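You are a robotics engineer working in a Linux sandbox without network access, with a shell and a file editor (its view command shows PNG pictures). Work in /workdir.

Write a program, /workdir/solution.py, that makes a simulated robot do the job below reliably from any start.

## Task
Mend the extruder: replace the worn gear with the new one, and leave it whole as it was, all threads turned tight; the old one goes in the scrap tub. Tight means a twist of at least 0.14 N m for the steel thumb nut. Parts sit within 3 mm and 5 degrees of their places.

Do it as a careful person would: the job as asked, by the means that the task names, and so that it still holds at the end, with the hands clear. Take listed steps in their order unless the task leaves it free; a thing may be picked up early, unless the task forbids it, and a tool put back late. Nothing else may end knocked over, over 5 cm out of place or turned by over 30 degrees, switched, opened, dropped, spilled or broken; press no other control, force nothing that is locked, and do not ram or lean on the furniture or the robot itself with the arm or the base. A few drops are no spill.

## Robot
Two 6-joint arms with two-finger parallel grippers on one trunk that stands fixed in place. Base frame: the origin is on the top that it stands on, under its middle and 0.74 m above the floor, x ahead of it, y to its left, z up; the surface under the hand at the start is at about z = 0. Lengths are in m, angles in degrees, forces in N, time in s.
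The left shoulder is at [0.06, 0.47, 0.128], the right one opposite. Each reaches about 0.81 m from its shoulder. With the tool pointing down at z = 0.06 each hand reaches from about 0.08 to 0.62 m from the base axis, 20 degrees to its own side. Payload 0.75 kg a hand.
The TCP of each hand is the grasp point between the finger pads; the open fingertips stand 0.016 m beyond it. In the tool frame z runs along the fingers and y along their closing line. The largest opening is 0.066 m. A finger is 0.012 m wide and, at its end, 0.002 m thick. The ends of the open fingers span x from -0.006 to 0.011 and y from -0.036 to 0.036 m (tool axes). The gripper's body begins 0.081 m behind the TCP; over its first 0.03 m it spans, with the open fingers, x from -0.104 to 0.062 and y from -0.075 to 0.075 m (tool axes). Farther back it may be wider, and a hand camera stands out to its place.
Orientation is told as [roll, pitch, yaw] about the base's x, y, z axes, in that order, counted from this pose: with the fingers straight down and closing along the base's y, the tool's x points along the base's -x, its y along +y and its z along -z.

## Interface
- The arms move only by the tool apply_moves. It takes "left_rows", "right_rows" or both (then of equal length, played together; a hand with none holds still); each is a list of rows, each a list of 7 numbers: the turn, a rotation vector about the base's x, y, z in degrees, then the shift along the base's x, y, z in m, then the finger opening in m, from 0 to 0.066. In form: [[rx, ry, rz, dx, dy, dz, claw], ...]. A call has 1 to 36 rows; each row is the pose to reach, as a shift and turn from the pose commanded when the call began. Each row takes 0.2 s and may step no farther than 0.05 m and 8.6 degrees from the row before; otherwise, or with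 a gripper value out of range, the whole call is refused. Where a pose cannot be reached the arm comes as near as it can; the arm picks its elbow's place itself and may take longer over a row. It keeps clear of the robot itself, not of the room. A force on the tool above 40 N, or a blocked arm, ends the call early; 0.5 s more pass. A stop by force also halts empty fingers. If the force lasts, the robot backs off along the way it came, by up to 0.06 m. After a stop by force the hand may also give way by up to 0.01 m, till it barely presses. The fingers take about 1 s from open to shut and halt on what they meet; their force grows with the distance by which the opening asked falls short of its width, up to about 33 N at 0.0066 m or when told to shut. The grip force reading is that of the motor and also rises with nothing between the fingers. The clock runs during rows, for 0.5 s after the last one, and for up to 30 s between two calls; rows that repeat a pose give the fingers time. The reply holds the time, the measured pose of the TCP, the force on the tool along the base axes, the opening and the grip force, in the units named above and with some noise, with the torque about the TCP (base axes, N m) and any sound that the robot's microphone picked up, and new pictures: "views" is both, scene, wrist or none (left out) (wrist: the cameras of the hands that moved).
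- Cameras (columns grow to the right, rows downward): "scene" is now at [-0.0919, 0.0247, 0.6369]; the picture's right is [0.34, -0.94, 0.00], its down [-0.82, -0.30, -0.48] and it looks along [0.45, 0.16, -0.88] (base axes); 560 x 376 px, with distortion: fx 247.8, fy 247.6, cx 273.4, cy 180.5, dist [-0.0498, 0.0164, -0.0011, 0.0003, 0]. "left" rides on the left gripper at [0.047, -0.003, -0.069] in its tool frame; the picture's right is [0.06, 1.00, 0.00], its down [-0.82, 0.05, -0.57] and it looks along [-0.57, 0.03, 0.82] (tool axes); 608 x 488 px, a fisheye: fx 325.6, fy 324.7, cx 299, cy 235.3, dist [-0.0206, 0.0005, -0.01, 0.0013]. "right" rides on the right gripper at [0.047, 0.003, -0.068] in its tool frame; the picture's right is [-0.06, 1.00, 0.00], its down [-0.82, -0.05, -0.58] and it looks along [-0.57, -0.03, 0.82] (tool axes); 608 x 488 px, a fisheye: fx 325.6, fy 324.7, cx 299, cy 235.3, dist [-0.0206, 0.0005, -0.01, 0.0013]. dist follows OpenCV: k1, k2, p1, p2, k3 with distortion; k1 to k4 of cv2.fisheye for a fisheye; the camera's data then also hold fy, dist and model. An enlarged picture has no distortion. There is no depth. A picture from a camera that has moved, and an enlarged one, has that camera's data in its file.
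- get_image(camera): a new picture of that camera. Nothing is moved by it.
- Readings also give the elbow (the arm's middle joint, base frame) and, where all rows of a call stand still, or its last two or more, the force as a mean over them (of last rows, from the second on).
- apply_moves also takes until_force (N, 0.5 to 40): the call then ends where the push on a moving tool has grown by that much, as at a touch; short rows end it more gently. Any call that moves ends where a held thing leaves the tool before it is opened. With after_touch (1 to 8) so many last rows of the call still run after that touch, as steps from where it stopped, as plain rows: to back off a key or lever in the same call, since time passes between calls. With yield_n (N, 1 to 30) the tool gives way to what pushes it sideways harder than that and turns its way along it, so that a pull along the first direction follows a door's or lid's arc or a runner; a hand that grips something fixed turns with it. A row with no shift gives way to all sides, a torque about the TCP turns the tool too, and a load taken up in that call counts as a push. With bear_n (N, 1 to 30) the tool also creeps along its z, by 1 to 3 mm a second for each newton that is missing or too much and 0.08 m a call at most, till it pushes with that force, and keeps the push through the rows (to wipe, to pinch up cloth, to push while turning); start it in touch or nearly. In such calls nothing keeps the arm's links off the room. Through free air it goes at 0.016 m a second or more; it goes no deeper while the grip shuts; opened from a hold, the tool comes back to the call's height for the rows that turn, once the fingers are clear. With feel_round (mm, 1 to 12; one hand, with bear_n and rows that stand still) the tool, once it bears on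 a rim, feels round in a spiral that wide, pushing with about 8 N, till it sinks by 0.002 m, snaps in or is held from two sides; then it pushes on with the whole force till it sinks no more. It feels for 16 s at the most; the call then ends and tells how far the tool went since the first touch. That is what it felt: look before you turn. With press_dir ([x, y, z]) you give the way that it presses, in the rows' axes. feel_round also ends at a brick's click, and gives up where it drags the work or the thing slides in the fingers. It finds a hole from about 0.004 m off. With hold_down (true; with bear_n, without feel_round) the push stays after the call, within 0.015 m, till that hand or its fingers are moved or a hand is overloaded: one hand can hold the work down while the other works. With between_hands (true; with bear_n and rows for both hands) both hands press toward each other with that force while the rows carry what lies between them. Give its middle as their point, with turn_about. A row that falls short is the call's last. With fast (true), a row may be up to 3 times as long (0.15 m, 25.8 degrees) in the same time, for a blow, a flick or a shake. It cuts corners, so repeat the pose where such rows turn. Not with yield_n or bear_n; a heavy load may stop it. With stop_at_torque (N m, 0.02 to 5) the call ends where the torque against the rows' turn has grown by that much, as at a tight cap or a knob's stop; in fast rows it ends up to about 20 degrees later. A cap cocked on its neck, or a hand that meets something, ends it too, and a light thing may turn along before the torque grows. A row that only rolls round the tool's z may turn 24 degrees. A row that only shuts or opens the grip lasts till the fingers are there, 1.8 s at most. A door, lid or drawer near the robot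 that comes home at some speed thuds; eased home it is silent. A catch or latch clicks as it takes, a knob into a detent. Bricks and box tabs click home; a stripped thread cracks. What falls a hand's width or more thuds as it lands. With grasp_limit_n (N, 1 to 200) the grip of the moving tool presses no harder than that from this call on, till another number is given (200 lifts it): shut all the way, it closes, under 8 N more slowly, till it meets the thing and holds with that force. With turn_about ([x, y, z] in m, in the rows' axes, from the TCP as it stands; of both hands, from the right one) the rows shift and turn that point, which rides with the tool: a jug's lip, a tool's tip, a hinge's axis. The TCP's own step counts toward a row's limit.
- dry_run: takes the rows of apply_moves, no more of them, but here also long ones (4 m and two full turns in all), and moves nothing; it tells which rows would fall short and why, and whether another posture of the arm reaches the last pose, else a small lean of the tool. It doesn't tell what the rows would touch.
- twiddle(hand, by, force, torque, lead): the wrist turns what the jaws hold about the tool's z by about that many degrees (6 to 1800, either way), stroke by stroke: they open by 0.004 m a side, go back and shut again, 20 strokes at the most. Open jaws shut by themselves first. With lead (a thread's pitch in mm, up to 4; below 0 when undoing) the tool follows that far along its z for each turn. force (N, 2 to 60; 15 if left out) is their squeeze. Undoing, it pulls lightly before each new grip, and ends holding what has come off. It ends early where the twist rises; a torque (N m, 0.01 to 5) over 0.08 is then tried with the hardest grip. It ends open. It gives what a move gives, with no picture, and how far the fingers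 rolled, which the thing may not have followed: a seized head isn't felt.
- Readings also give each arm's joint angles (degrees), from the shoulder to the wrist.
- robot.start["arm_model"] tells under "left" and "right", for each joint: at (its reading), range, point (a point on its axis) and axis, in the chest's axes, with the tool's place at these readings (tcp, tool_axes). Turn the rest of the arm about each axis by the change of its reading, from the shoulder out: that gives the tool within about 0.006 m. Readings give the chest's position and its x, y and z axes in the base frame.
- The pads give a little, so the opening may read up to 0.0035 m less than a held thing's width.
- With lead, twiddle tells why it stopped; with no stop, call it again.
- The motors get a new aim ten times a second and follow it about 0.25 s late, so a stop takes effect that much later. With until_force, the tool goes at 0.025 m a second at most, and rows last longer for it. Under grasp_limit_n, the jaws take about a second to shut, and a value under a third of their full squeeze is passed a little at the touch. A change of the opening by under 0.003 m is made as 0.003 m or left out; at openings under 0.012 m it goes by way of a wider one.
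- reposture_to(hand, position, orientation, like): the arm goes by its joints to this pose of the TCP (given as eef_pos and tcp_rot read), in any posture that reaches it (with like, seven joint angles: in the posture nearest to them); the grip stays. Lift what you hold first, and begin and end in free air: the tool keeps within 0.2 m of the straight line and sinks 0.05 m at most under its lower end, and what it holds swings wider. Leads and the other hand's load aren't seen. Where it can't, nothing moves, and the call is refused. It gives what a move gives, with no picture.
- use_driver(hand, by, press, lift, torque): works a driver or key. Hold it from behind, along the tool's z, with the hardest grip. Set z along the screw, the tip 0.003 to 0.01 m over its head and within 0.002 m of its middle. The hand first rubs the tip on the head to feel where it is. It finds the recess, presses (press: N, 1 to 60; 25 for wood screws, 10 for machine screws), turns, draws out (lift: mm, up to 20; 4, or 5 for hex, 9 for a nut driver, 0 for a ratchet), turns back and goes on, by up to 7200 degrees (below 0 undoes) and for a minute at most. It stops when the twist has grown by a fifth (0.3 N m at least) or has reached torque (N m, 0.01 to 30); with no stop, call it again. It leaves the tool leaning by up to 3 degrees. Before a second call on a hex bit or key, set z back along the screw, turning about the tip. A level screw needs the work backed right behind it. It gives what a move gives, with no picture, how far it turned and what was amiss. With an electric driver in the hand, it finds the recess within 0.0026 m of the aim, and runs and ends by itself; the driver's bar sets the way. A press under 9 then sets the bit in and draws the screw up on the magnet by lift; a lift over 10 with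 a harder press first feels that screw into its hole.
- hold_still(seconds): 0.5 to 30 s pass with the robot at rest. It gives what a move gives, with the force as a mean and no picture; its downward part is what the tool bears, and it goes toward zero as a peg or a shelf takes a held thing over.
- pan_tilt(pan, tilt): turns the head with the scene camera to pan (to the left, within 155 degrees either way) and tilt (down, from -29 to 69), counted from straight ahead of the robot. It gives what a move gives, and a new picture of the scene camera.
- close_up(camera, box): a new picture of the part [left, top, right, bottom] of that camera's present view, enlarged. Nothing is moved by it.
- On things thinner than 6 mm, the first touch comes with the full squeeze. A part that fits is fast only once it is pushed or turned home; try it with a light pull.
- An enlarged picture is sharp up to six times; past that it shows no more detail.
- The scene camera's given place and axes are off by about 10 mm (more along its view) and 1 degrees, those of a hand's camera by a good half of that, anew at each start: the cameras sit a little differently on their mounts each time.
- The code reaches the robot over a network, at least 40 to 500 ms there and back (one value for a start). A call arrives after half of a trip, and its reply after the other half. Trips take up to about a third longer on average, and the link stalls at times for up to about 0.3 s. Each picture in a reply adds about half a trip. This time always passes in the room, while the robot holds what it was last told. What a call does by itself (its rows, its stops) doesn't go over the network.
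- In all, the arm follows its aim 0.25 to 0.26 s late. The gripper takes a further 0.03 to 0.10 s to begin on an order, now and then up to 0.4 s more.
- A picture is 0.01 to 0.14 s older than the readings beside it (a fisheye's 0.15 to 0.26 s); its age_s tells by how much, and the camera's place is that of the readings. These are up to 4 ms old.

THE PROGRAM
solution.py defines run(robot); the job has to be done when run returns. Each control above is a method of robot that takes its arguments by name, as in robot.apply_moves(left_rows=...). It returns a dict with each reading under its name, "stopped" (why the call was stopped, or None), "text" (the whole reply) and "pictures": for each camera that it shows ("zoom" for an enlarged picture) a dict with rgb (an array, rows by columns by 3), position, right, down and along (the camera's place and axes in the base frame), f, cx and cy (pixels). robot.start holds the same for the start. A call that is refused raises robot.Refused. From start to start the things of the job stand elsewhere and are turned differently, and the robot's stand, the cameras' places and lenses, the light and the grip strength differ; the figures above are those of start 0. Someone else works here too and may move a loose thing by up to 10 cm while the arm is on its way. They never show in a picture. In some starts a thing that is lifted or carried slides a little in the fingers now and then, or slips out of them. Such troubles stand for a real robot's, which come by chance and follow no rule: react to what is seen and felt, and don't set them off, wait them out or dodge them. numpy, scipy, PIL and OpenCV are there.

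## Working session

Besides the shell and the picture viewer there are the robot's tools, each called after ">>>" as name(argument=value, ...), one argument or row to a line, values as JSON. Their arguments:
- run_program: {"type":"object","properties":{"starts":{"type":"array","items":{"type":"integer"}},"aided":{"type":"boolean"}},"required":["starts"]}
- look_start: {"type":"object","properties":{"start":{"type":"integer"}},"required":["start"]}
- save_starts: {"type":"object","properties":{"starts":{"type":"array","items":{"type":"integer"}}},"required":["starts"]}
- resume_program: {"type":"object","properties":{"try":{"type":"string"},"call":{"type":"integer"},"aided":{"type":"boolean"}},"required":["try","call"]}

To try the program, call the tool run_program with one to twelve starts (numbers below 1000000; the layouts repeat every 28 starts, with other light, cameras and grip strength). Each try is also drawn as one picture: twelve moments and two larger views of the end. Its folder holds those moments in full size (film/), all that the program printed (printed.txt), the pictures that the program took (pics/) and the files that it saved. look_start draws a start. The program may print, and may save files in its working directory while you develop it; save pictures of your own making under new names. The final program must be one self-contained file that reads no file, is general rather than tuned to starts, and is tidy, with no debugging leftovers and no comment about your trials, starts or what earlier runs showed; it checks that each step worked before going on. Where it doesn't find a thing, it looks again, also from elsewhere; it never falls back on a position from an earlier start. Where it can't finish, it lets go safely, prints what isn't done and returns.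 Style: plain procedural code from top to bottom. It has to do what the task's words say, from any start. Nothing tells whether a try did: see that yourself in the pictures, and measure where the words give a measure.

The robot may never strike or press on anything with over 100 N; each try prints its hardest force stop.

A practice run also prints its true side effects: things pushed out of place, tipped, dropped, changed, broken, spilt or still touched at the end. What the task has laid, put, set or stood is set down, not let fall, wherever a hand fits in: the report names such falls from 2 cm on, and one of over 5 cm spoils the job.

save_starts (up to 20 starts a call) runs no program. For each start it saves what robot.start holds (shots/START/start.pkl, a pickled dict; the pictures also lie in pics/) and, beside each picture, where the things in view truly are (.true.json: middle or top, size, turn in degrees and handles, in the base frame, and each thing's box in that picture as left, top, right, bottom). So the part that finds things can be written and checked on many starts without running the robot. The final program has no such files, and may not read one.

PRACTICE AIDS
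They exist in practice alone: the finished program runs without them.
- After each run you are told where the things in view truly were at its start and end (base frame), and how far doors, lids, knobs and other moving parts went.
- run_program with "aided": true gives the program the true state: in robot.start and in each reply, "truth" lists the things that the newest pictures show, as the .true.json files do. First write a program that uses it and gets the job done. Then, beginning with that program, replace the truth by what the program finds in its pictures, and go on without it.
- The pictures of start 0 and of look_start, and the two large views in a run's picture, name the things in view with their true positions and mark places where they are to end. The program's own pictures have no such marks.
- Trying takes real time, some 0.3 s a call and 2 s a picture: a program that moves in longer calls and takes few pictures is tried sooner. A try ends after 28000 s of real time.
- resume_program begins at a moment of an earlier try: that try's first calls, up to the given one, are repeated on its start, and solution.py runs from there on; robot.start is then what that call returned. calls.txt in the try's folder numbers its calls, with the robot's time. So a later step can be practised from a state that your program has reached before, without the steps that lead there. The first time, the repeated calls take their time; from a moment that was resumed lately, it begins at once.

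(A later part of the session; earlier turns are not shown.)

>>> run_program(
  starts=[278,279,280,281,282,283,284,286,287,288,289,291],
)

```text
start 278: the program ran to its end; ended at 1617 s after 1025 calls; force stops 0; side effects: none; picture: runs/076_start278/film.png
truly, at the start (base frame, m): new gear middle [0.004, -0.242, 0.014], turned 92.0 degrees; gear bridge middle [0.095, -0.02, 0.09], turned -90.0 degrees; steel thumb nut middle [0.095, 0.034, 0.101], turned -90.0 degrees; steel thumb nut middle [0.095, -0.074, 0.101], turned -90.0 degrees; worn gear middle [0.095, -0.028, 0.062], turned -90.0 degrees; scrap tub top [0.095, 0.25, 0.004], turned -90.0 degrees
truly, at the end (base frame, m): new gear middle [0.095, -0.028, 0.062], turned 82.0 degrees; gear bridge middle [0.095, -0.019, 0.09], turned -91.0 degrees; steel thumb nut middle [0.095, 0.034, 0.101], turned 180.0 degrees; steel thumb nut middle [0.095, -0.074, 0.101], turned 176.0 degrees; worn gear middle [0.097, 0.253, 0.018], turned -92.0 degrees; scrap tub top [0.095, 0.25, 0.004], turned -90.0 degrees; scrap tub middle [0.095, 0.25, 0.015], turned -90.0 degrees; leaflet middle [0.239, 0.068, 0.142], turned -91.0 degrees; gear holder middle [0.105, -0.21, 0.009], turned -90.0 degrees
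The right nut is tight: 12 of 12 strokes reached 0.15 to 0.24 N m.
The left nut is tight: 12 of 12 strokes reached 0.17 to 0.30 N m.
The gear is replaced.

start 279: the program ran to its end; ended at 1407 s after 978 calls; force stops 0; side effects: none; picture: runs/076_start279/film.png
truly, at the start (base frame, m): new gear middle [0.14, -0.248, 0.014], turned 70.0 degrees; gear bridge middle [0.095, -0.12, 0.09], turned -90.0 degrees; steel thumb nut middle [0.095, -0.066, 0.101], turned -90.0 degrees; steel thumb nut middle [0.095, -0.174, 0.101], turned -90.0 degrees; worn gear middle [0.095, -0.128, 0.062], turned -90.0 degrees; scrap tub top [0.095, 0.15, 0.004], turned -90.0 degrees; leaflet middle [0.271, -0.139, 0.142], turned -90.0 degrees; gear holder middle [0.105, -0.31, 0.009], turned -90.0 degrees
truly, at the end (base frame, m): new gear middle [0.095, -0.128, 0.062], turned 0.0 degrees; gear bridge middle [0.096, -0.119, 0.09], turned -90.0 degrees; steel thumb nut middle [0.095, -0.066, 0.101], turned 179.0 degrees; steel thumb nut middle [0.095, -0.174, 0.101], turned 172.0 degrees; worn gear middle [0.091, 0.149, 0.018], turned -89.0 degrees; scrap tub top [0.095, 0.15, 0.004], turned -90.0 degrees; leaflet middle [0.271, -0.139, 0.142], turned -90.0 degrees; gear holder middle [0.105, -0.31, 0.009], turned -90.0 degrees; scrap tub middle [0.095, 0.15, 0.015], turned -90.0 degrees
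The right nut is tight: 12 of 12 strokes reached 0.20 to 0.29 N m.
The left nut is tight: 12 of 12 strokes reached 0.20 to 0.29 N m.
The gear is replaced.

start 280: the program ran to its end; ended at 1534 s after 1016 calls; force stops 0; side effects: none; picture: runs/076_start280/film.png
truly, at the start (base frame, m): new gear middle [0.009, 0.126, 0.014], turned -104.0 degrees; gear bridge middle [0.095, -0.02, 0.09], turned -90.0 degrees; steel thumb nut middle [0.095, 0.034, 0.101], turned -90.0 degrees; steel thumb nut middle [0.095, -0.074, 0.101], turned -90.0 degrees; worn gear middle [0.095, -0.028, 0.062], turned -90.0 degrees; scrap tub top [0.095, 0.25, 0.004], turned -90.0 degrees; leaflet middle [0.265, -0.016, 0.142], turned -89.0 degrees; scrap tub middle [0.095, 0.25, 0.015], turned -90.0 degrees
truly, at the end (base frame, m): new gear middle [0.095, -0.027, 0.062], turned -121.0 degrees; gear bridge middle [0.095, -0.019, 0.09], turned -90.0 degrees; steel thumb nut middle [0.095, 0.034, 0.101], turned 139.0 degrees; steel thumb nut middle [0.095, -0.074, 0.101], turned 177.0 degrees; worn gear middle [0.089, 0.248, 0.018], turned -88.0 degrees; scrap tub top [0.095, 0.25, 0.004], turned -90.0 degrees; scrap tub middle [0.095, 0.25, 0.015], turned -90.0 degrees; gear holder middle [0.105, -0.21, 0.009], turned -90.0 degrees; leaflet middle [0.265, -0.016, 0.142], turned -89.0 degrees
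The right nut is tight: 12 of 12 strokes reached 0.14 to 0.22 N m.
The left nut is tight: 12 of 12 strokes reached 0.14 to 0.22 N m.
The gear is replaced.

start 281: the program ran to its end; ended at 1588 s after 994 calls; force stops 0; side effects: none; picture: runs/076_start281/film.png
truly, at the start (base frame, m): new gear middle [0.017, -0.305, 0.014], turned 126.0 degrees; gear bridge middle [0.095, -0.12, 0.09], turned -90.0 degrees; steel thumb nut middle [0.095, -0.066, 0.101], turned -90.0 degrees; steel thumb nut middle [0.095, -0.174, 0.101], turned -90.0 degrees; worn gear middle [0.095, -0.128, 0.062], turned -90.0 degrees; scrap tub top [0.095, 0.15, 0.004], turned -90.0 degrees; gear holder middle [0.105, -0.31, 0.009], turned -90.0 degrees; leaflet middle [0.253, -0.076, 0.142], turned -86.0 degrees
truly, at the end (base frame, m): new gear middle [0.095, -0.127, 0.062], turned 109.0 degrees; gear bridge middle [0.096, -0.119, 0.09], turned -90.0 degrees; steel thumb nut middle [0.095, -0.066, 0.101], turned 169.0 degrees; steel thumb nut middle [0.095, -0.174, 0.101], turned 166.0 degrees; worn gear middle [0.09, 0.147, 0.018], turned -90.0 degrees; scrap tub top [0.095, 0.15, 0.004], turned -90.0 degrees; gear holder middle [0.105, -0.31, 0.009], turned -90.0 degrees; leaflet middle [0.253, -0.076, 0.142], turned -86.0 degrees; scrap tub middle [0.095, 0.15, 0.015], turned -90.0 degrees
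The right nut is tight: 12 of 12 strokes reached 0.23 to 0.30 N m.
The left nut is tight: 12 of 12 strokes reached 0.24 to 0.33 N m.
The gear is replaced.

start 282: the program ran to its end; ended at 1699 s after 1121 calls; force stops 0; side effects: none; picture: runs/076_start282/film.png
truly, at the start (base frame, m): new gear middle [0.014, -0.259, 0.014], turned 176.0 degrees; gear bridge middle [0.095, -0.02, 0.09], turned -90.0 degrees; steel thumb nut middle [0.095, 0.034, 0.101], turned -90.0 degrees; steel thumb nut middle [0.095, -0.074, 0.101], turned -90.0 degrees; worn gear middle [0.095, -0.028, 0.062], turned -90.0 degrees; scrap tub top [0.095, 0.25, 0.004], turned -90.0 degrees
truly, at the end (base frame, m): new gear middle [0.095, -0.028, 0.062], turned 152.0 degrees; gear bridge middle [0.095, -0.019, 0.09], turned -90.0 degrees; steel thumb nut middle [0.095, 0.034, 0.101], turned -63.0 degrees; steel thumb nut middle [0.095, -0.074, 0.101], turned -179.0 degrees; worn gear middle [0.096, 0.248, 0.018], turned -90.0 degrees; scrap tub top [0.095, 0.25, 0.004], turned -90.0 degrees; scrap tub middle [0.095, 0.25, 0.015], turned -90.0 degrees; gear holder middle [0.105, -0.21, 0.009], turned -90.0 degrees; leaflet middle [0.269, 0.014, 0.142], turned -89.0 degrees
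The right nut is tight: 12 of 13 strokes reached 0.15 to 0.19 N m.
The left nut is tight: 12 of 12 strokes reached 0.14 to 0.19 N m.
The gear is replaced.

start 283: the program ran to its end; ended at 2086 s after 1042 calls; force stops 0; side effects: none; picture: runs/076_start283/film.png
truly, at the start (base frame, m): new gear middle [0.061, 0.115, 0.014], turned 78.0 degrees; gear bridge middle [0.095, -0.02, 0.09], turned -90.0 degrees; steel thumb nut middle [0.095, 0.034, 0.101], turned -90.0 degrees; steel thumb nut middle [0.095, -0.074, 0.101], turned -90.0 degrees; worn gear middle [0.095, -0.028, 0.062], turned -90.0 degrees; scrap tub top [0.095, 0.25, 0.004], turned -90.0 degrees; leaflet middle [0.258, 0.021, 0.142], turned -90.0 degrees; scrap tub middle [0.095, 0.25, 0.015], turned -90.0 degrees
truly, at the end (base frame, m): new gear middle [0.095, -0.028, 0.062], turned 88.0 degrees; gear bridge middle [0.095, -0.019, 0.09], turned -90.0 degrees; steel thumb nut middle [0.095, 0.034, 0.101], turned 91.0 degrees; steel thumb nut middle [0.095, -0.074, 0.101], turned 166.0 degrees; worn gear middle [0.09, 0.247, 0.018], turned -90.0 degrees; scrap tub top [0.095, 0.25, 0.004], turned -90.0 degrees; scrap tub middle [0.095, 0.25, 0.015], turned -90.0 degrees; gear holder middle [0.105, -0.21, 0.009], turned -90.0 degrees; leaflet middle [0.258, 0.021, 0.142], turned -90.0 degrees
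The right nut is tight: 12 of 12 strokes reached 0.22 to 0.34 N m.
The left nut is tight: 12 of 12 strokes reached 0.20 to 0.27 N m.
The gear is replaced.

start 284: the program ran to its end; ended at 1491 s after 1008 calls; force stops 0; side effects: none; picture: runs/076_start284/film.png
truly, at the start (base frame, m): new gear middle [0.076, -0.327, 0.014], turned 41.0 degrees; gear bridge middle [0.095, -0.02, 0.09], turned -90.0 degrees; steel thumb nut middle [0.095, 0.034, 0.101], turned -90.0 degrees; steel thumb nut middle [0.095, -0.074, 0.101], turned -90.0 degrees; worn gear middle [0.095, -0.028, 0.062], turned -90.0 degrees; scrap tub top [0.095, 0.25, 0.004], turned -90.0 degrees; leaflet middle [0.265, -0.05, 0.142], turned -92.0 degrees; gear holder middle [0.105, -0.21, 0.009], turned -90.0 degrees
truly, at the end (base frame, m): new gear middle [0.095, -0.028, 0.062], turned 42.0 degrees; gear bridge middle [0.095, -0.02, 0.09], turned -90.0 degrees; steel thumb nut middle [0.095, 0.034, 0.101], turned 161.0 degrees; steel thumb nut middle [0.095, -0.074, 0.101], turned 173.0 degrees; worn gear middle [0.095, 0.248, 0.018], turned -92.0 degrees; scrap tub top [0.095, 0.25, 0.004], turned -90.0 degrees; scrap tub middle [0.095, 0.25, 0.015], turned -90.0 degrees; gear holder middle [0.105, -0.21, 0.009], turned -90.0 degrees; leaflet middle [0.265, -0.05, 0.142], turned -92.0 degrees
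The right nut is tight: 12 of 12 strokes reached 0.14 to 0.29 N m.
The left nut is tight: 12 of 12 strokes reached 0.15 to 0.26 N m.
The gear is replaced.

start 286: the program ran to its end; ended at 1491 s after 984 calls; force stops 0; side effects: none; picture: runs/076_start286/film.png
truly, at the start (base frame, m): new gear middle [0.012, -0.198, 0.014], turned 32.0 degrees; gear bridge middle [0.095, -0.07, 0.09], turned -90.0 degrees; steel thumb nut middle [0.095, -0.016, 0.101], turned -90.0 degrees; steel thumb nut middle [0.095, -0.124, 0.101], turned -90.0 degrees; worn gear middle [0.095, -0.078, 0.062], turned -90.0 degrees; scrap tub top [0.123, 0.075, 0.004], turned -95.0 degrees; leaflet middle [0.264, -0.07, 0.142], turned -90.0 degrees; gear holder middle [0.105, -0.26, 0.009], turned -90.0 degrees; scrap tub middle [0.123, 0.075, 0.015], turned -95.0 degrees
truly, at the end (base frame, m): new gear middle [0.095, -0.078, 0.062], turned 22.0 degrees; gear bridge middle [0.095, -0.069, 0.09], turned -90.0 degrees; steel thumb nut middle [0.095, -0.016, 0.101], turned 131.0 degrees; steel thumb nut middle [0.095, -0.124, 0.101], turned -172.0 degrees; worn gear middle [0.124, 0.071, 0.018], turned -65.0 degrees; scrap tub top [0.123, 0.075, 0.004], turned -95.0 degrees; gear holder middle [0.105, -0.26, 0.009], turned -90.0 degrees; leaflet middle [0.264, -0.07, 0.142], turned -90.0 degrees; scrap tub middle [0.123, 0.075, 0.015], turned -95.0 degrees
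The right nut is tight: 12 of 12 strokes reached 0.22 to 0.40 N m.
The left nut is tight: 12 of 12 strokes reached 0.22 to 0.28 N m.
The gear is replaced.

start 287: the program ran to its end; ended at 1465 s after 999 calls; force stops 0; side effects: none; picture: runs/076_start287/film.png
truly, at the start (base frame, m): new gear middle [0.027, -0.296, 0.014], turned 119.0 degrees; gear bridge middle [0.095, -0.02, 0.09], turned -90.0 degrees; steel thumb nut middle [0.095, 0.034, 0.101], turned -90.0 degrees; steel thumb nut middle [0.095, -0.074, 0.101], turned -90.0 degrees; worn gear middle [0.095, -0.028, 0.062], turned -90.0 degrees; scrap tub top [0.095, 0.25, 0.004], turned -90.0 degrees; leaflet middle [0.255, -0.026, 0.142], turned -94.0 degrees; gear holder middle [0.105, -0.21, 0.009], turned -90.0 degrees
truly, at the end (base frame, m): new gear middle [0.095, -0.028, 0.062], turned 109.0 degrees; gear bridge middle [0.095, -0.02, 0.09], turned -90.0 degrees; steel thumb nut middle [0.095, 0.034, 0.101], turned 94.0 degrees; steel thumb nut middle [0.095, -0.074, 0.101], turned 150.0 degrees; worn gear middle [0.092, 0.251, 0.018], turned -89.0 degrees; scrap tub top [0.095, 0.25, 0.004], turned -90.0 degrees; scrap tub middle [0.095, 0.25, 0.015], turned -90.0 degrees; gear holder middle [0.105, -0.21, 0.009], turned -90.0 degrees; leaflet middle [0.255, -0.026, 0.142], turned -94.0 degrees
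The right nut is tight: 12 of 12 strokes reached 0.15 to 0.23 N m.
The left nut is tight: 12 of 12 strokes reached 0.16 to 0.22 N m.
The gear is replaced.

start 288: the program ran to its end; ended at 1445 s after 989 calls; force stops 0; side effects: none; picture: runs/076_start288/film.png
truly, at the start (base frame, m): new gear middle [0.01, -0.2, 0.014], turned -38.0 degrees; gear bridge middle [0.095, -0.02, 0.09], turned -90.0 degrees; steel thumb nut middle [0.095, 0.034, 0.101], turned -90.0 degrees; steel thumb nut middle [0.095, -0.074, 0.101], turned -90.0 degrees; worn gear middle [0.095, -0.028, 0.062], turned -90.0 degrees; scrap tub top [0.095, 0.25, 0.004], turned -90.0 degrees
truly, at the end (base frame, m): new gear middle [0.095, -0.028, 0.062], turned -49.0 degrees; gear bridge middle [0.095, -0.019, 0.09], turned -90.0 degrees; steel thumb nut middle [0.095, 0.034, 0.101], turned 168.0 degrees; steel thumb nut middle [0.095, -0.074, 0.101], turned 151.0 degrees; worn gear middle [0.097, 0.248, 0.018], turned -92.0 degrees; scrap tub top [0.095, 0.25, 0.004], turned -90.0 degrees; scrap tub middle [0.095, 0.25, 0.015], turned -90.0 degrees; gear holder middle [0.105, -0.21, 0.009], turned -90.0 degrees; leaflet middle [0.259, 0.039, 0.142], turned -91.0 degrees
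The right nut is tight: 12 of 12 strokes reached 0.20 to 0.30 N m.
The left nut is tight: 12 of 12 strokes reached 0.22 to 0.29 N m.
The gear is replaced.

start 289: the program ran to its end; ended at 1639 s after 1005 calls; force stops 0; side effects: none; picture: runs/076_start289/film.png
truly, at the start (base frame, m): new gear middle [-0.006, -0.296, 0.014], turned -7.0 degrees; gear bridge middle [0.095, -0.12, 0.09], turned -90.0 degrees; steel thumb nut middle [0.095, -0.066, 0.101], turned -90.0 degrees; steel thumb nut middle [0.095, -0.174, 0.101], turned -90.0 degrees; worn gear middle [0.095, -0.128, 0.062], turned -90.0 degrees; scrap tub top [0.095, 0.15, 0.004], turned -90.0 degrees; leaflet middle [0.242, -0.141, 0.142], turned -94.0 degrees; gear holder middle [0.105, -0.31, 0.009], turned -90.0 degrees
truly, at the end (base frame, m): new gear middle [0.095, -0.128, 0.062], turned -28.0 degrees; gear bridge middle [0.095, -0.12, 0.09], turned -90.0 degrees; steel thumb nut middle [0.095, -0.066, 0.101], turned 168.0 degrees; steel thumb nut middle [0.095, -0.174, 0.101], turned 166.0 degrees; worn gear middle [0.087, 0.151, 0.018], turned -91.0 degrees; scrap tub top [0.095, 0.15, 0.004], turned -90.0 degrees; leaflet middle [0.242, -0.141, 0.142], turned -94.0 degrees; gear holder middle [0.105, -0.31, 0.009], turned -90.0 degrees; scrap tub middle [0.095, 0.15, 0.015], turned -90.0 degrees
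The right nut is tight: 12 of 12 strokes reached 0.28 to 0.35 N m.
The left nut is tight: 12 of 12 strokes reached 0.22 to 0.35 N m.
The gear is replaced.

start 291: the program ran to its end; ended at 1529 s after 1012 calls; force stops 0; side effects: none; picture: runs/076_start291/film.png
truly, at the start (base frame, m): new gear middle [0.02, -0.279, 0.019], turned -113.0 degrees; gear bridge middle [0.095, -0.12, 0.09], turned -90.0 degrees; steel thumb nut middle [0.095, -0.066, 0.101], turned -90.0 degrees; steel thumb nut middle [0.095, -0.174, 0.101], turned -90.0 degrees; worn gear middle [0.095, -0.128, 0.062], turned -90.0 degrees; scrap tub top [0.095, 0.15, 0.004], turned -90.0 degrees; leaflet middle [0.264, -0.142, 0.142], turned -90.0 degrees; gear holder middle [-0.007, -0.271, 0.009], turned -99.0 degrees
truly, at the end (base frame, m): new gear middle [0.095, -0.128, 0.062], turned -128.0 degrees; gear bridge middle [0.095, -0.119, 0.09], turned -90.0 degrees; steel thumb nut middle [0.095, -0.066, 0.101], turned 128.0 degrees; steel thumb nut middle [0.095, -0.174, 0.101], turned 139.0 degrees; worn gear middle [0.099, 0.147, 0.018], turned -93.0 degrees; scrap tub top [0.095, 0.15, 0.004], turned -90.0 degrees; leaflet middle [0.264, -0.142, 0.142], turned -90.0 degrees; scrap tub middle [0.095, 0.15, 0.015], turned -90.0 degrees; gear holder middle [-0.007, -0.271, 0.009], turned -99.0 degrees
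The right nut is tight: 12 of 12 strokes reached 0.20 to 0.29 N m.
The left nut is tight: 12 of 12 strokes reached 0.17 to 0.32 N m.
The gear is replaced.
```

```bash
cd /workdir && cat endview.py; python3 endview.py 076; for s in 282 283 279; do echo == $s; cat runs/076_start$s/printed.txt; awk '{print $0}' runs/076_start$s/calls.txt | head -3; done; for d in runs/076_start*; do echo $d $(grep -c dry_run $d/calls.txt) $(grep -c twiddle $d/calls.txt) $(grep -c apply_moves $d/calls.txt) $(grep -c pan_tilt $d/calls.txt) $(ls $d/pics | grep -c png); done
```

```text
import glob,cv2,numpy as np,re,sys,json
ims=[]
for d in sorted(glob.glob('/workdir/runs/%s_start*'%sys.argv[1])):
    f=sorted(glob.glob(d+'/pics/*_zoom.png'),key=lambda f:int(re.match(r'(\d+)',f.split('/')[-1])[1]))
    if len(f)<4: continue
    a=cv2.resize(cv2.imread(f[-4]),(300,300),interpolation=cv2.INTER_AREA)
    b=cv2.resize(cv2.imread(f[-1]),(150,150),interpolation=cv2.INTER_AREA)
    s=cv2.imread(sorted(glob.glob(d+'/film/*.png'))[-1]); h,w=s.shape[:2]
    s=cv2.resize(s[int(.2*h):int(.75*h),int(.25*w):int(.8*w)],(150,150),interpolation=cv2.INTER_AREA)
    im=np.hstack([a,np.vstack([b,s])]); cv2.putText(im,d[-3:],(5,20),0,.7,(0,255,255),2); ims.append(im)
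while len(ims)%3: ims.append(0*ims[0])
cv2.imwrite('/workdir/tmp/a.png',np.vstack([np.hstack(ims[i:i+3]) for i in range(0,len(ims),3)]))
== 282
The right nut is tight: 12 of 13 strokes reached 0.15 to 0.19 N m.
The left nut is tight: 12 of 12 strokes reached 0.14 to 0.19 N m.
The gear is replaced.
1 7.0 s apply_moves
2 7.8 s reposture_to
3 15.0 s apply_moves
== 283
The right nut is tight: 12 of 12 strokes reached 0.22 to 0.34 N m.
The left nut is tight: 12 of 12 strokes reached 0.20 to 0.27 N m.
The gear is replaced.
1 7.5 s apply_moves
2 8.9 s reposture_to
3 14.3 s apply_moves
== 279
The right nut is tight: 12 of 12 strokes reached 0.20 to 0.29 N m.
The left nut is tight: 12 of 12 strokes reached 0.20 to 0.29 N m.
The gear is replaced.
1 4.2 s apply_moves
2 5.0 s reposture_to
3 11.3 s apply_moves
runs/076_start278 91 0 827 1 74
runs/076_start279 144 0 729 1 73
runs/076_start280 149 0 759 1 75
runs/076_start281 144 0 743 1 75
runs/076_start282 172 0 838 1 75
runs/076_start283 146 0 782 1 78
runs/076_start284 142 0 754 1 78
runs/076_start286 124 0 753 1 74
runs/076_start287 144 0 750 1 73
runs/076_start288 144 0 740 1 73
runs/076_start289 146 0 748 1 77
runs/076_start291 134 0 761 1 83
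```

View /workdir/tmp/a.png

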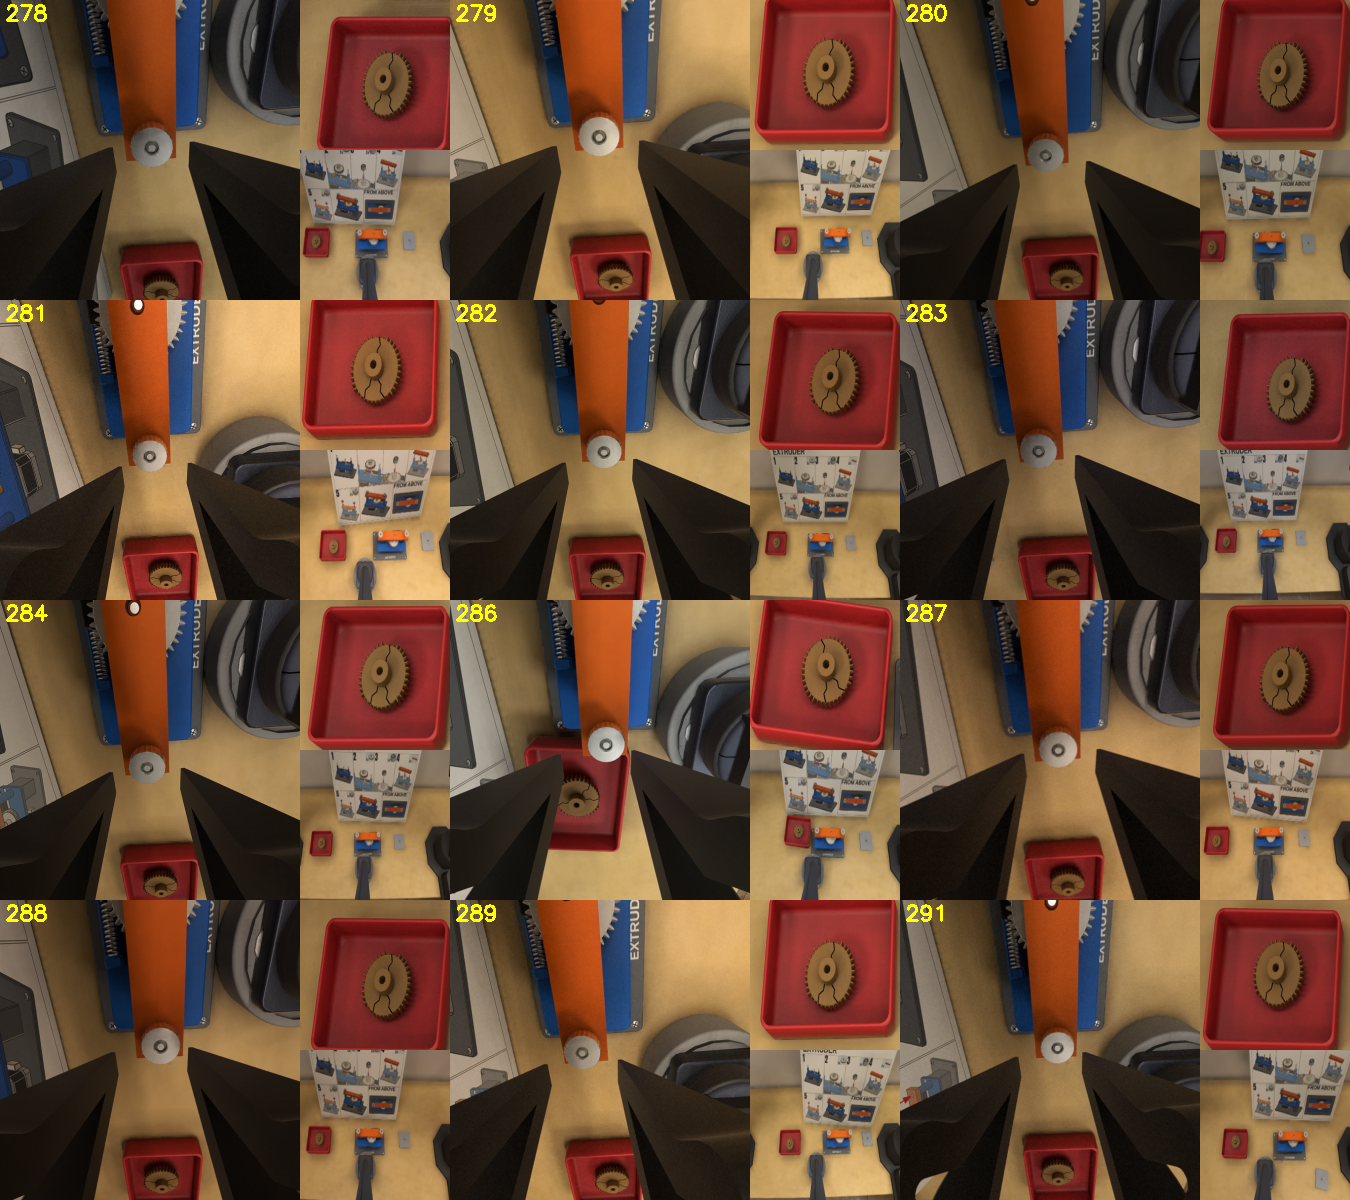

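```bash
cd /workdir && for s in 279 282 283 284 291; do echo == $s; grep -nE "close_up|get_image|reposture|pan_tilt" runs/076_start$s/calls.txt | awk -F'[: ]' '{printf "%s%s ", $2, substr($5,1,1)} END {print ""}'; done; grep -viE "s (apply_moves|dry_run|close_up|get_image|reposture_to|pan_tilt|hold_still)$" runs/076_start*/calls.txt | head -20; ls runs/076_start291
```

```text
== 279
2r 4r 5p 6c 7c 8c 9c 10c 13c 16c 45r 85r 89c 93c 95c 105c 118c 122c 150r 190r 194c 198c 200c 211c 223c 228c 230c 240c 253c 258c 260c 271c 283c 286r 287c 288c 292c 297c 299c 311c 325c 328r 329c 330c 335c 339c 341c 352c 376c 381c 385c 387c 397c 415c 420c 424c 426c 437c 456c 462c 466c 468c 480c 496c 499c 539r 543c 549c 553c 555c 566c 583c 586c 625r 629c 633c 662r 674r 686r 698r 711r 723r 737r 750r 763r 776r 789r 802r 806c 834r 847r 859r 872r 885r 897r 909r 921r 934r 947r 960r 972r 975r 976c 977c 978c 
== 282
2r 4r 5p 6c 7c 8c 9c 10c 13c 16c 48r 88r 92c 96c 98c 108c 120c 124c 151r 176r 181c 209r 249r 254c 258c 260c 272c 285c 290c 292c 304c 316c 321c 323c 335c 348c 351r 352c 353c 357c 361c 363c 376c 390c 393r 394c 395c 400c 404c 406c 417c 448c 453c 457c 459c 470c 488c 493c 497c 499c 510c 534c 540c 544c 546c 557c 576c 579c 618r 622c 628c 632c 634c 645c 666c 669c 692r 695c 735r 739c 743c 774r 788r 801r 813r 826r 839r 852r 864r 877r 889r 902r 914r 927r 931c 956r 970r 984r 1000r 1012r 1027r 1042r 1055r 1067r 1082r 1097r 1114r 1118r 1119c 1120c 1121c 
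== 283
2r 4r 5p 6c 7c 8c 9c 10c 13c 16c 44r 86r 90c 94c 96c 106c 119c 123c 153r 193r 198c 202c 204c 214c 226c 231c 233c 244c 258c 263c 265c 277c 289c 292r 293c 294c 298c 302c 304c 315r 317r 320c 323r 324c 325c 329c 331c 343c 357c 360r 361c 362c 367c 371c 373c 384c 412c 415r 420c 424c 426c 437c 457c 462c 466c 468c 479c 499c 505c 509c 511c 522c 540c 543c 582r 585c 591c 595c 597c 609c 630c 633c 675r 679c 683c 711r 723r 736r 749r 761r 774r 787r 800r 813r 827r 839r 852r 856c 885r 900r 914r 925r 940r 954r 968r 982r 996r 1010r 1025r 1036r 1039r 1040c 1041c 1042c 
== 284
2r 4r 5p 6c 7c 8c 9c 10c 13c 16c 44r 83r 87c 91c 93c 103c 116c 120c 145r 188r 192c 196c 198c 210c 225c 230c 232c 244c 258c 263c 265c 276c 288c 291r 292c 293c 297c 301c 303c 315c 327c 330r 331c 332c 337c 341c 343c 354c 378c 383c 387c 389c 400c 418c 423c 427c 429c 440c 460c 466c 470c 472c 482r 487c 491c 496r 501c 505c 507c 518c 533c 536c 576r 579c 585c 589c 591c 602c 620c 623c 664r 668c 672c 700r 712r 724r 736r 749r 761r 773r 785r 797r 809r 821r 833r 837c 865r 877r 890r 902r 914r 928r 941r 952r 964r 977r 990r 1002r 1005r 1006c 1007c 1008c 
== 291
2r 4r 5p 6c 7c 8c 9c 10c 13c 16c 45r 86r 90c 94c 96c 106c 120c 124c 148r 192r 196c 200c 202c 213c 221c 225c 230c 232c 242c 250c 254c 259c 261c 274c 286c 289r 290c 291c 295c 299c 301c 315c 323c 327c 330r 331c 332c 337c 341c 343c 354c 378c 382c 387c 391c 393c 398r 400r 401c 402c 403c 408c 412c 414c 424c 442c 447c 451c 453c 465c 487c 493c 497c 499c 509c 524c 527c 569r 572c 578c 582c 584c 594c 612c 615c 655r 658c 662c 691r 704r 717r 729r 742r 755r 768r 781r 794r 807r 821r 834r 838c 866r 879r 891r 904r 917r 931r 944r 956r 969r 981r 994r 1006r 1009r 1010c 1011c 1012c 
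calls.txt
film
film.png
pics
printed.txt
solution.py
```

```bash
cd /workdir && cat > tmp/sheet.py <<'E'
import glob,cv2,numpy as np,re,sys
d=sys.argv[1]
f=sorted(glob.glob(d+'/pics/*.png'),key=lambda f:int(re.match(r'(\d+)',f.split('/')[-1])[1]))
ims=[]
for p in f:
    im=cv2.resize(cv2.imread(p),(150,130),interpolation=cv2.INTER_AREA); cv2.putText(im,p.split('/')[-1][:6],(2,12),0,.42,(0,255,255),1); ims.append(im)
while len(ims)%11: ims.append(0*ims[0])
cv2.imwrite(sys.argv[2],np.vstack([np.hstack(ims[i:i+11]) for i in range(0,len(ims),11)]))
E
python3 tmp/sheet.py runs/076_start291 tmp/b.png; python3 tmp/sheet.py runs/076_start282 tmp/c.png
```

```text
(no output)
```

View /workdir/tmp/b.png

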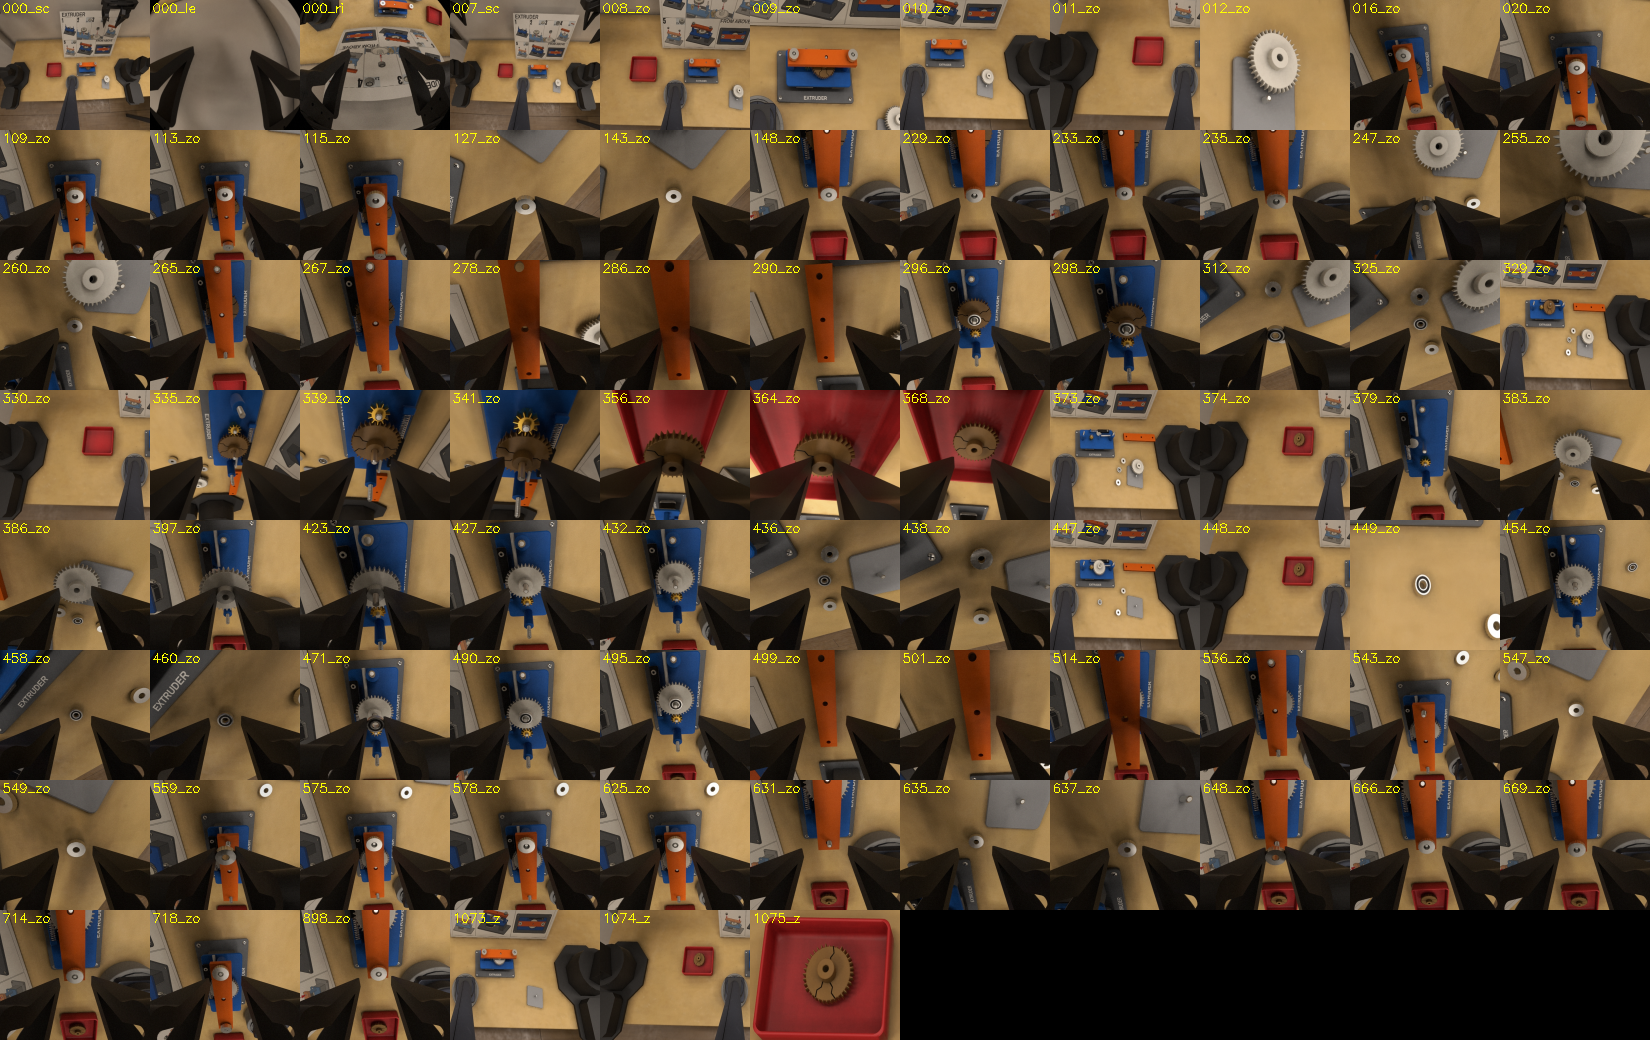

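View /workdir/tmp/c.png

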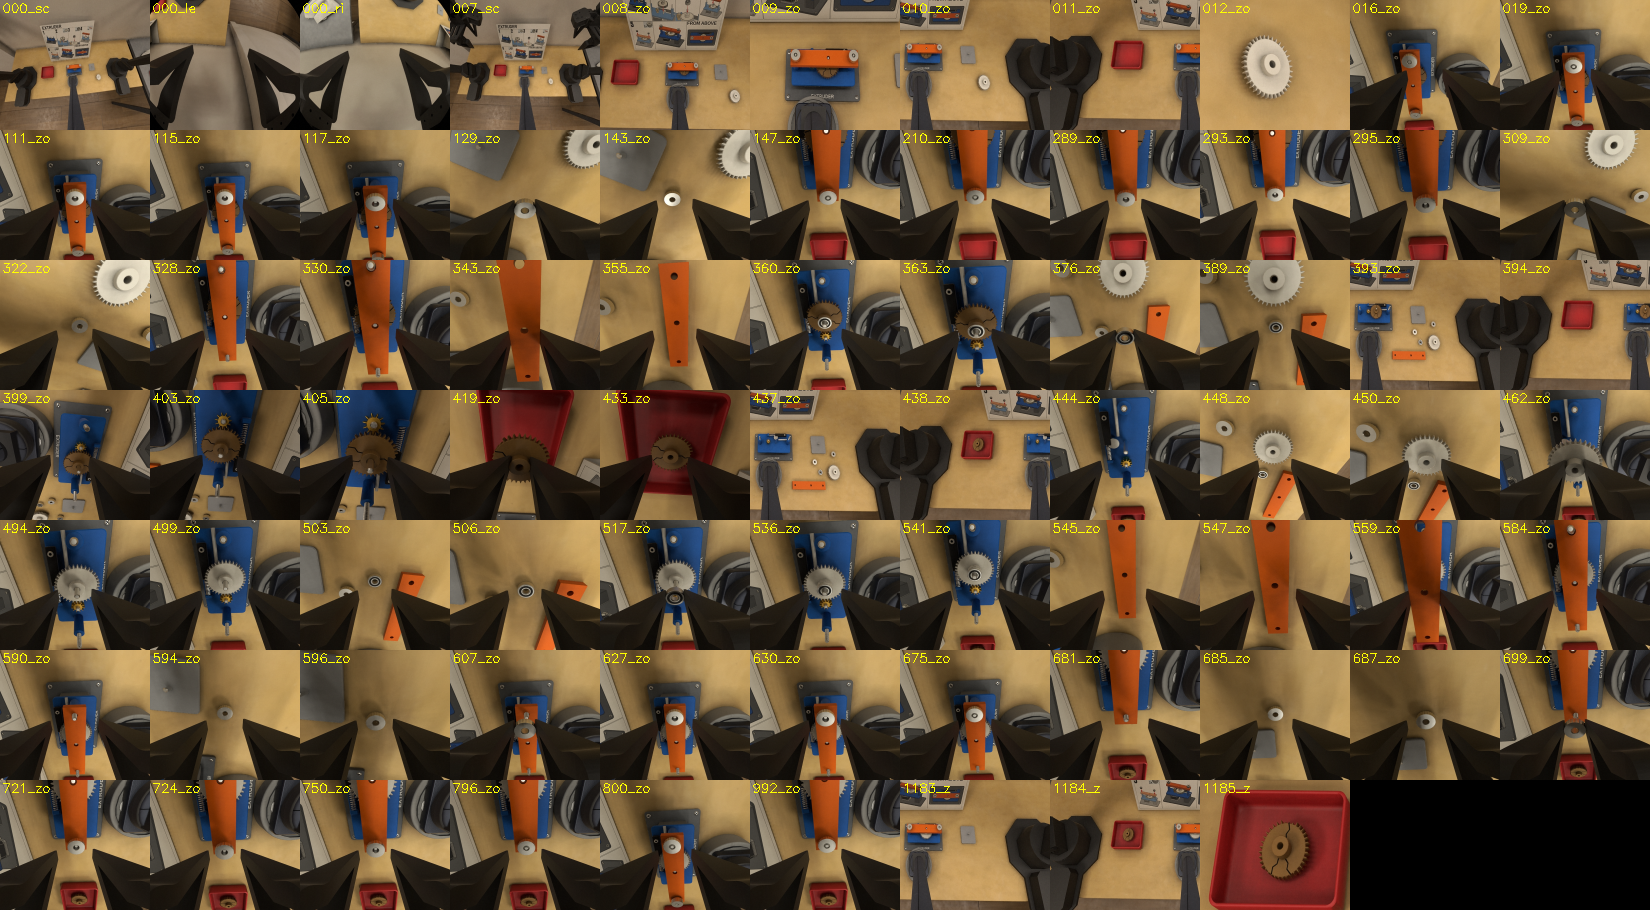

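```bash
cd /workdir && cat > tmp/sheet2.py <<'E'
import glob,cv2,numpy as np,re,sys
ims=[]
for d,a,b in (('runs/076_start283',325,425),('runs/076_start284',495,580)):
    f=sorted(glob.glob(d+'/pics/*.png'),key=lambda f:int(re.match(r'(\d+)',f.split('/')[-1])[1]))
    for p in f:
        n=int(re.match(r'(\d+)',p.split('/')[-1])[1])
        if a<=n<=b:
            im=cv2.resize(cv2.imread(p),(230,210),interpolation=cv2.INTER_AREA); cv2.putText(im,d[-3:]+':'+str(n),(2,14),0,.5,(0,255,255),1); ims.append(im)
    while len(ims)%7: ims.append(0*ims[0])
cv2.imwrite('tmp/b.png',np.vstack([np.hstack(ims[i:i+7]) for i in range(0,len(ims),7)]))
E
python3 tmp/sheet2.py; cmp solution.py final_c.py && cmp solution.py runs/076_start291/solution.py && echo same
```

```text
same
```

View /workdir/tmp/b.png

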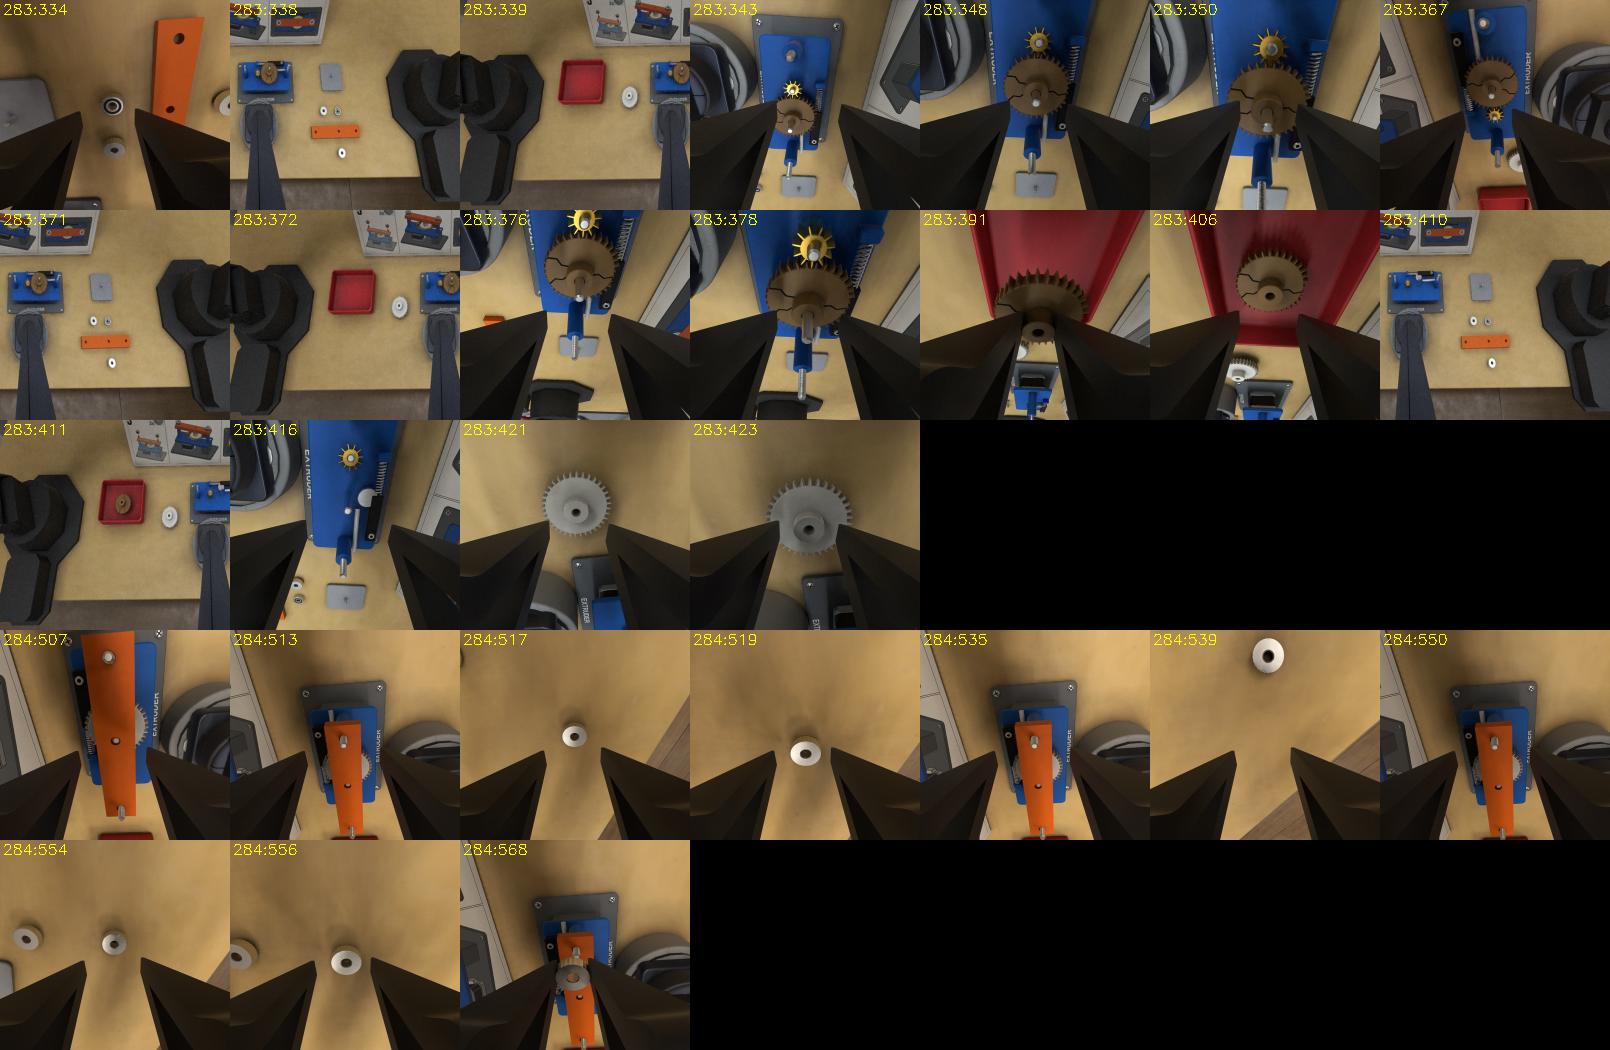

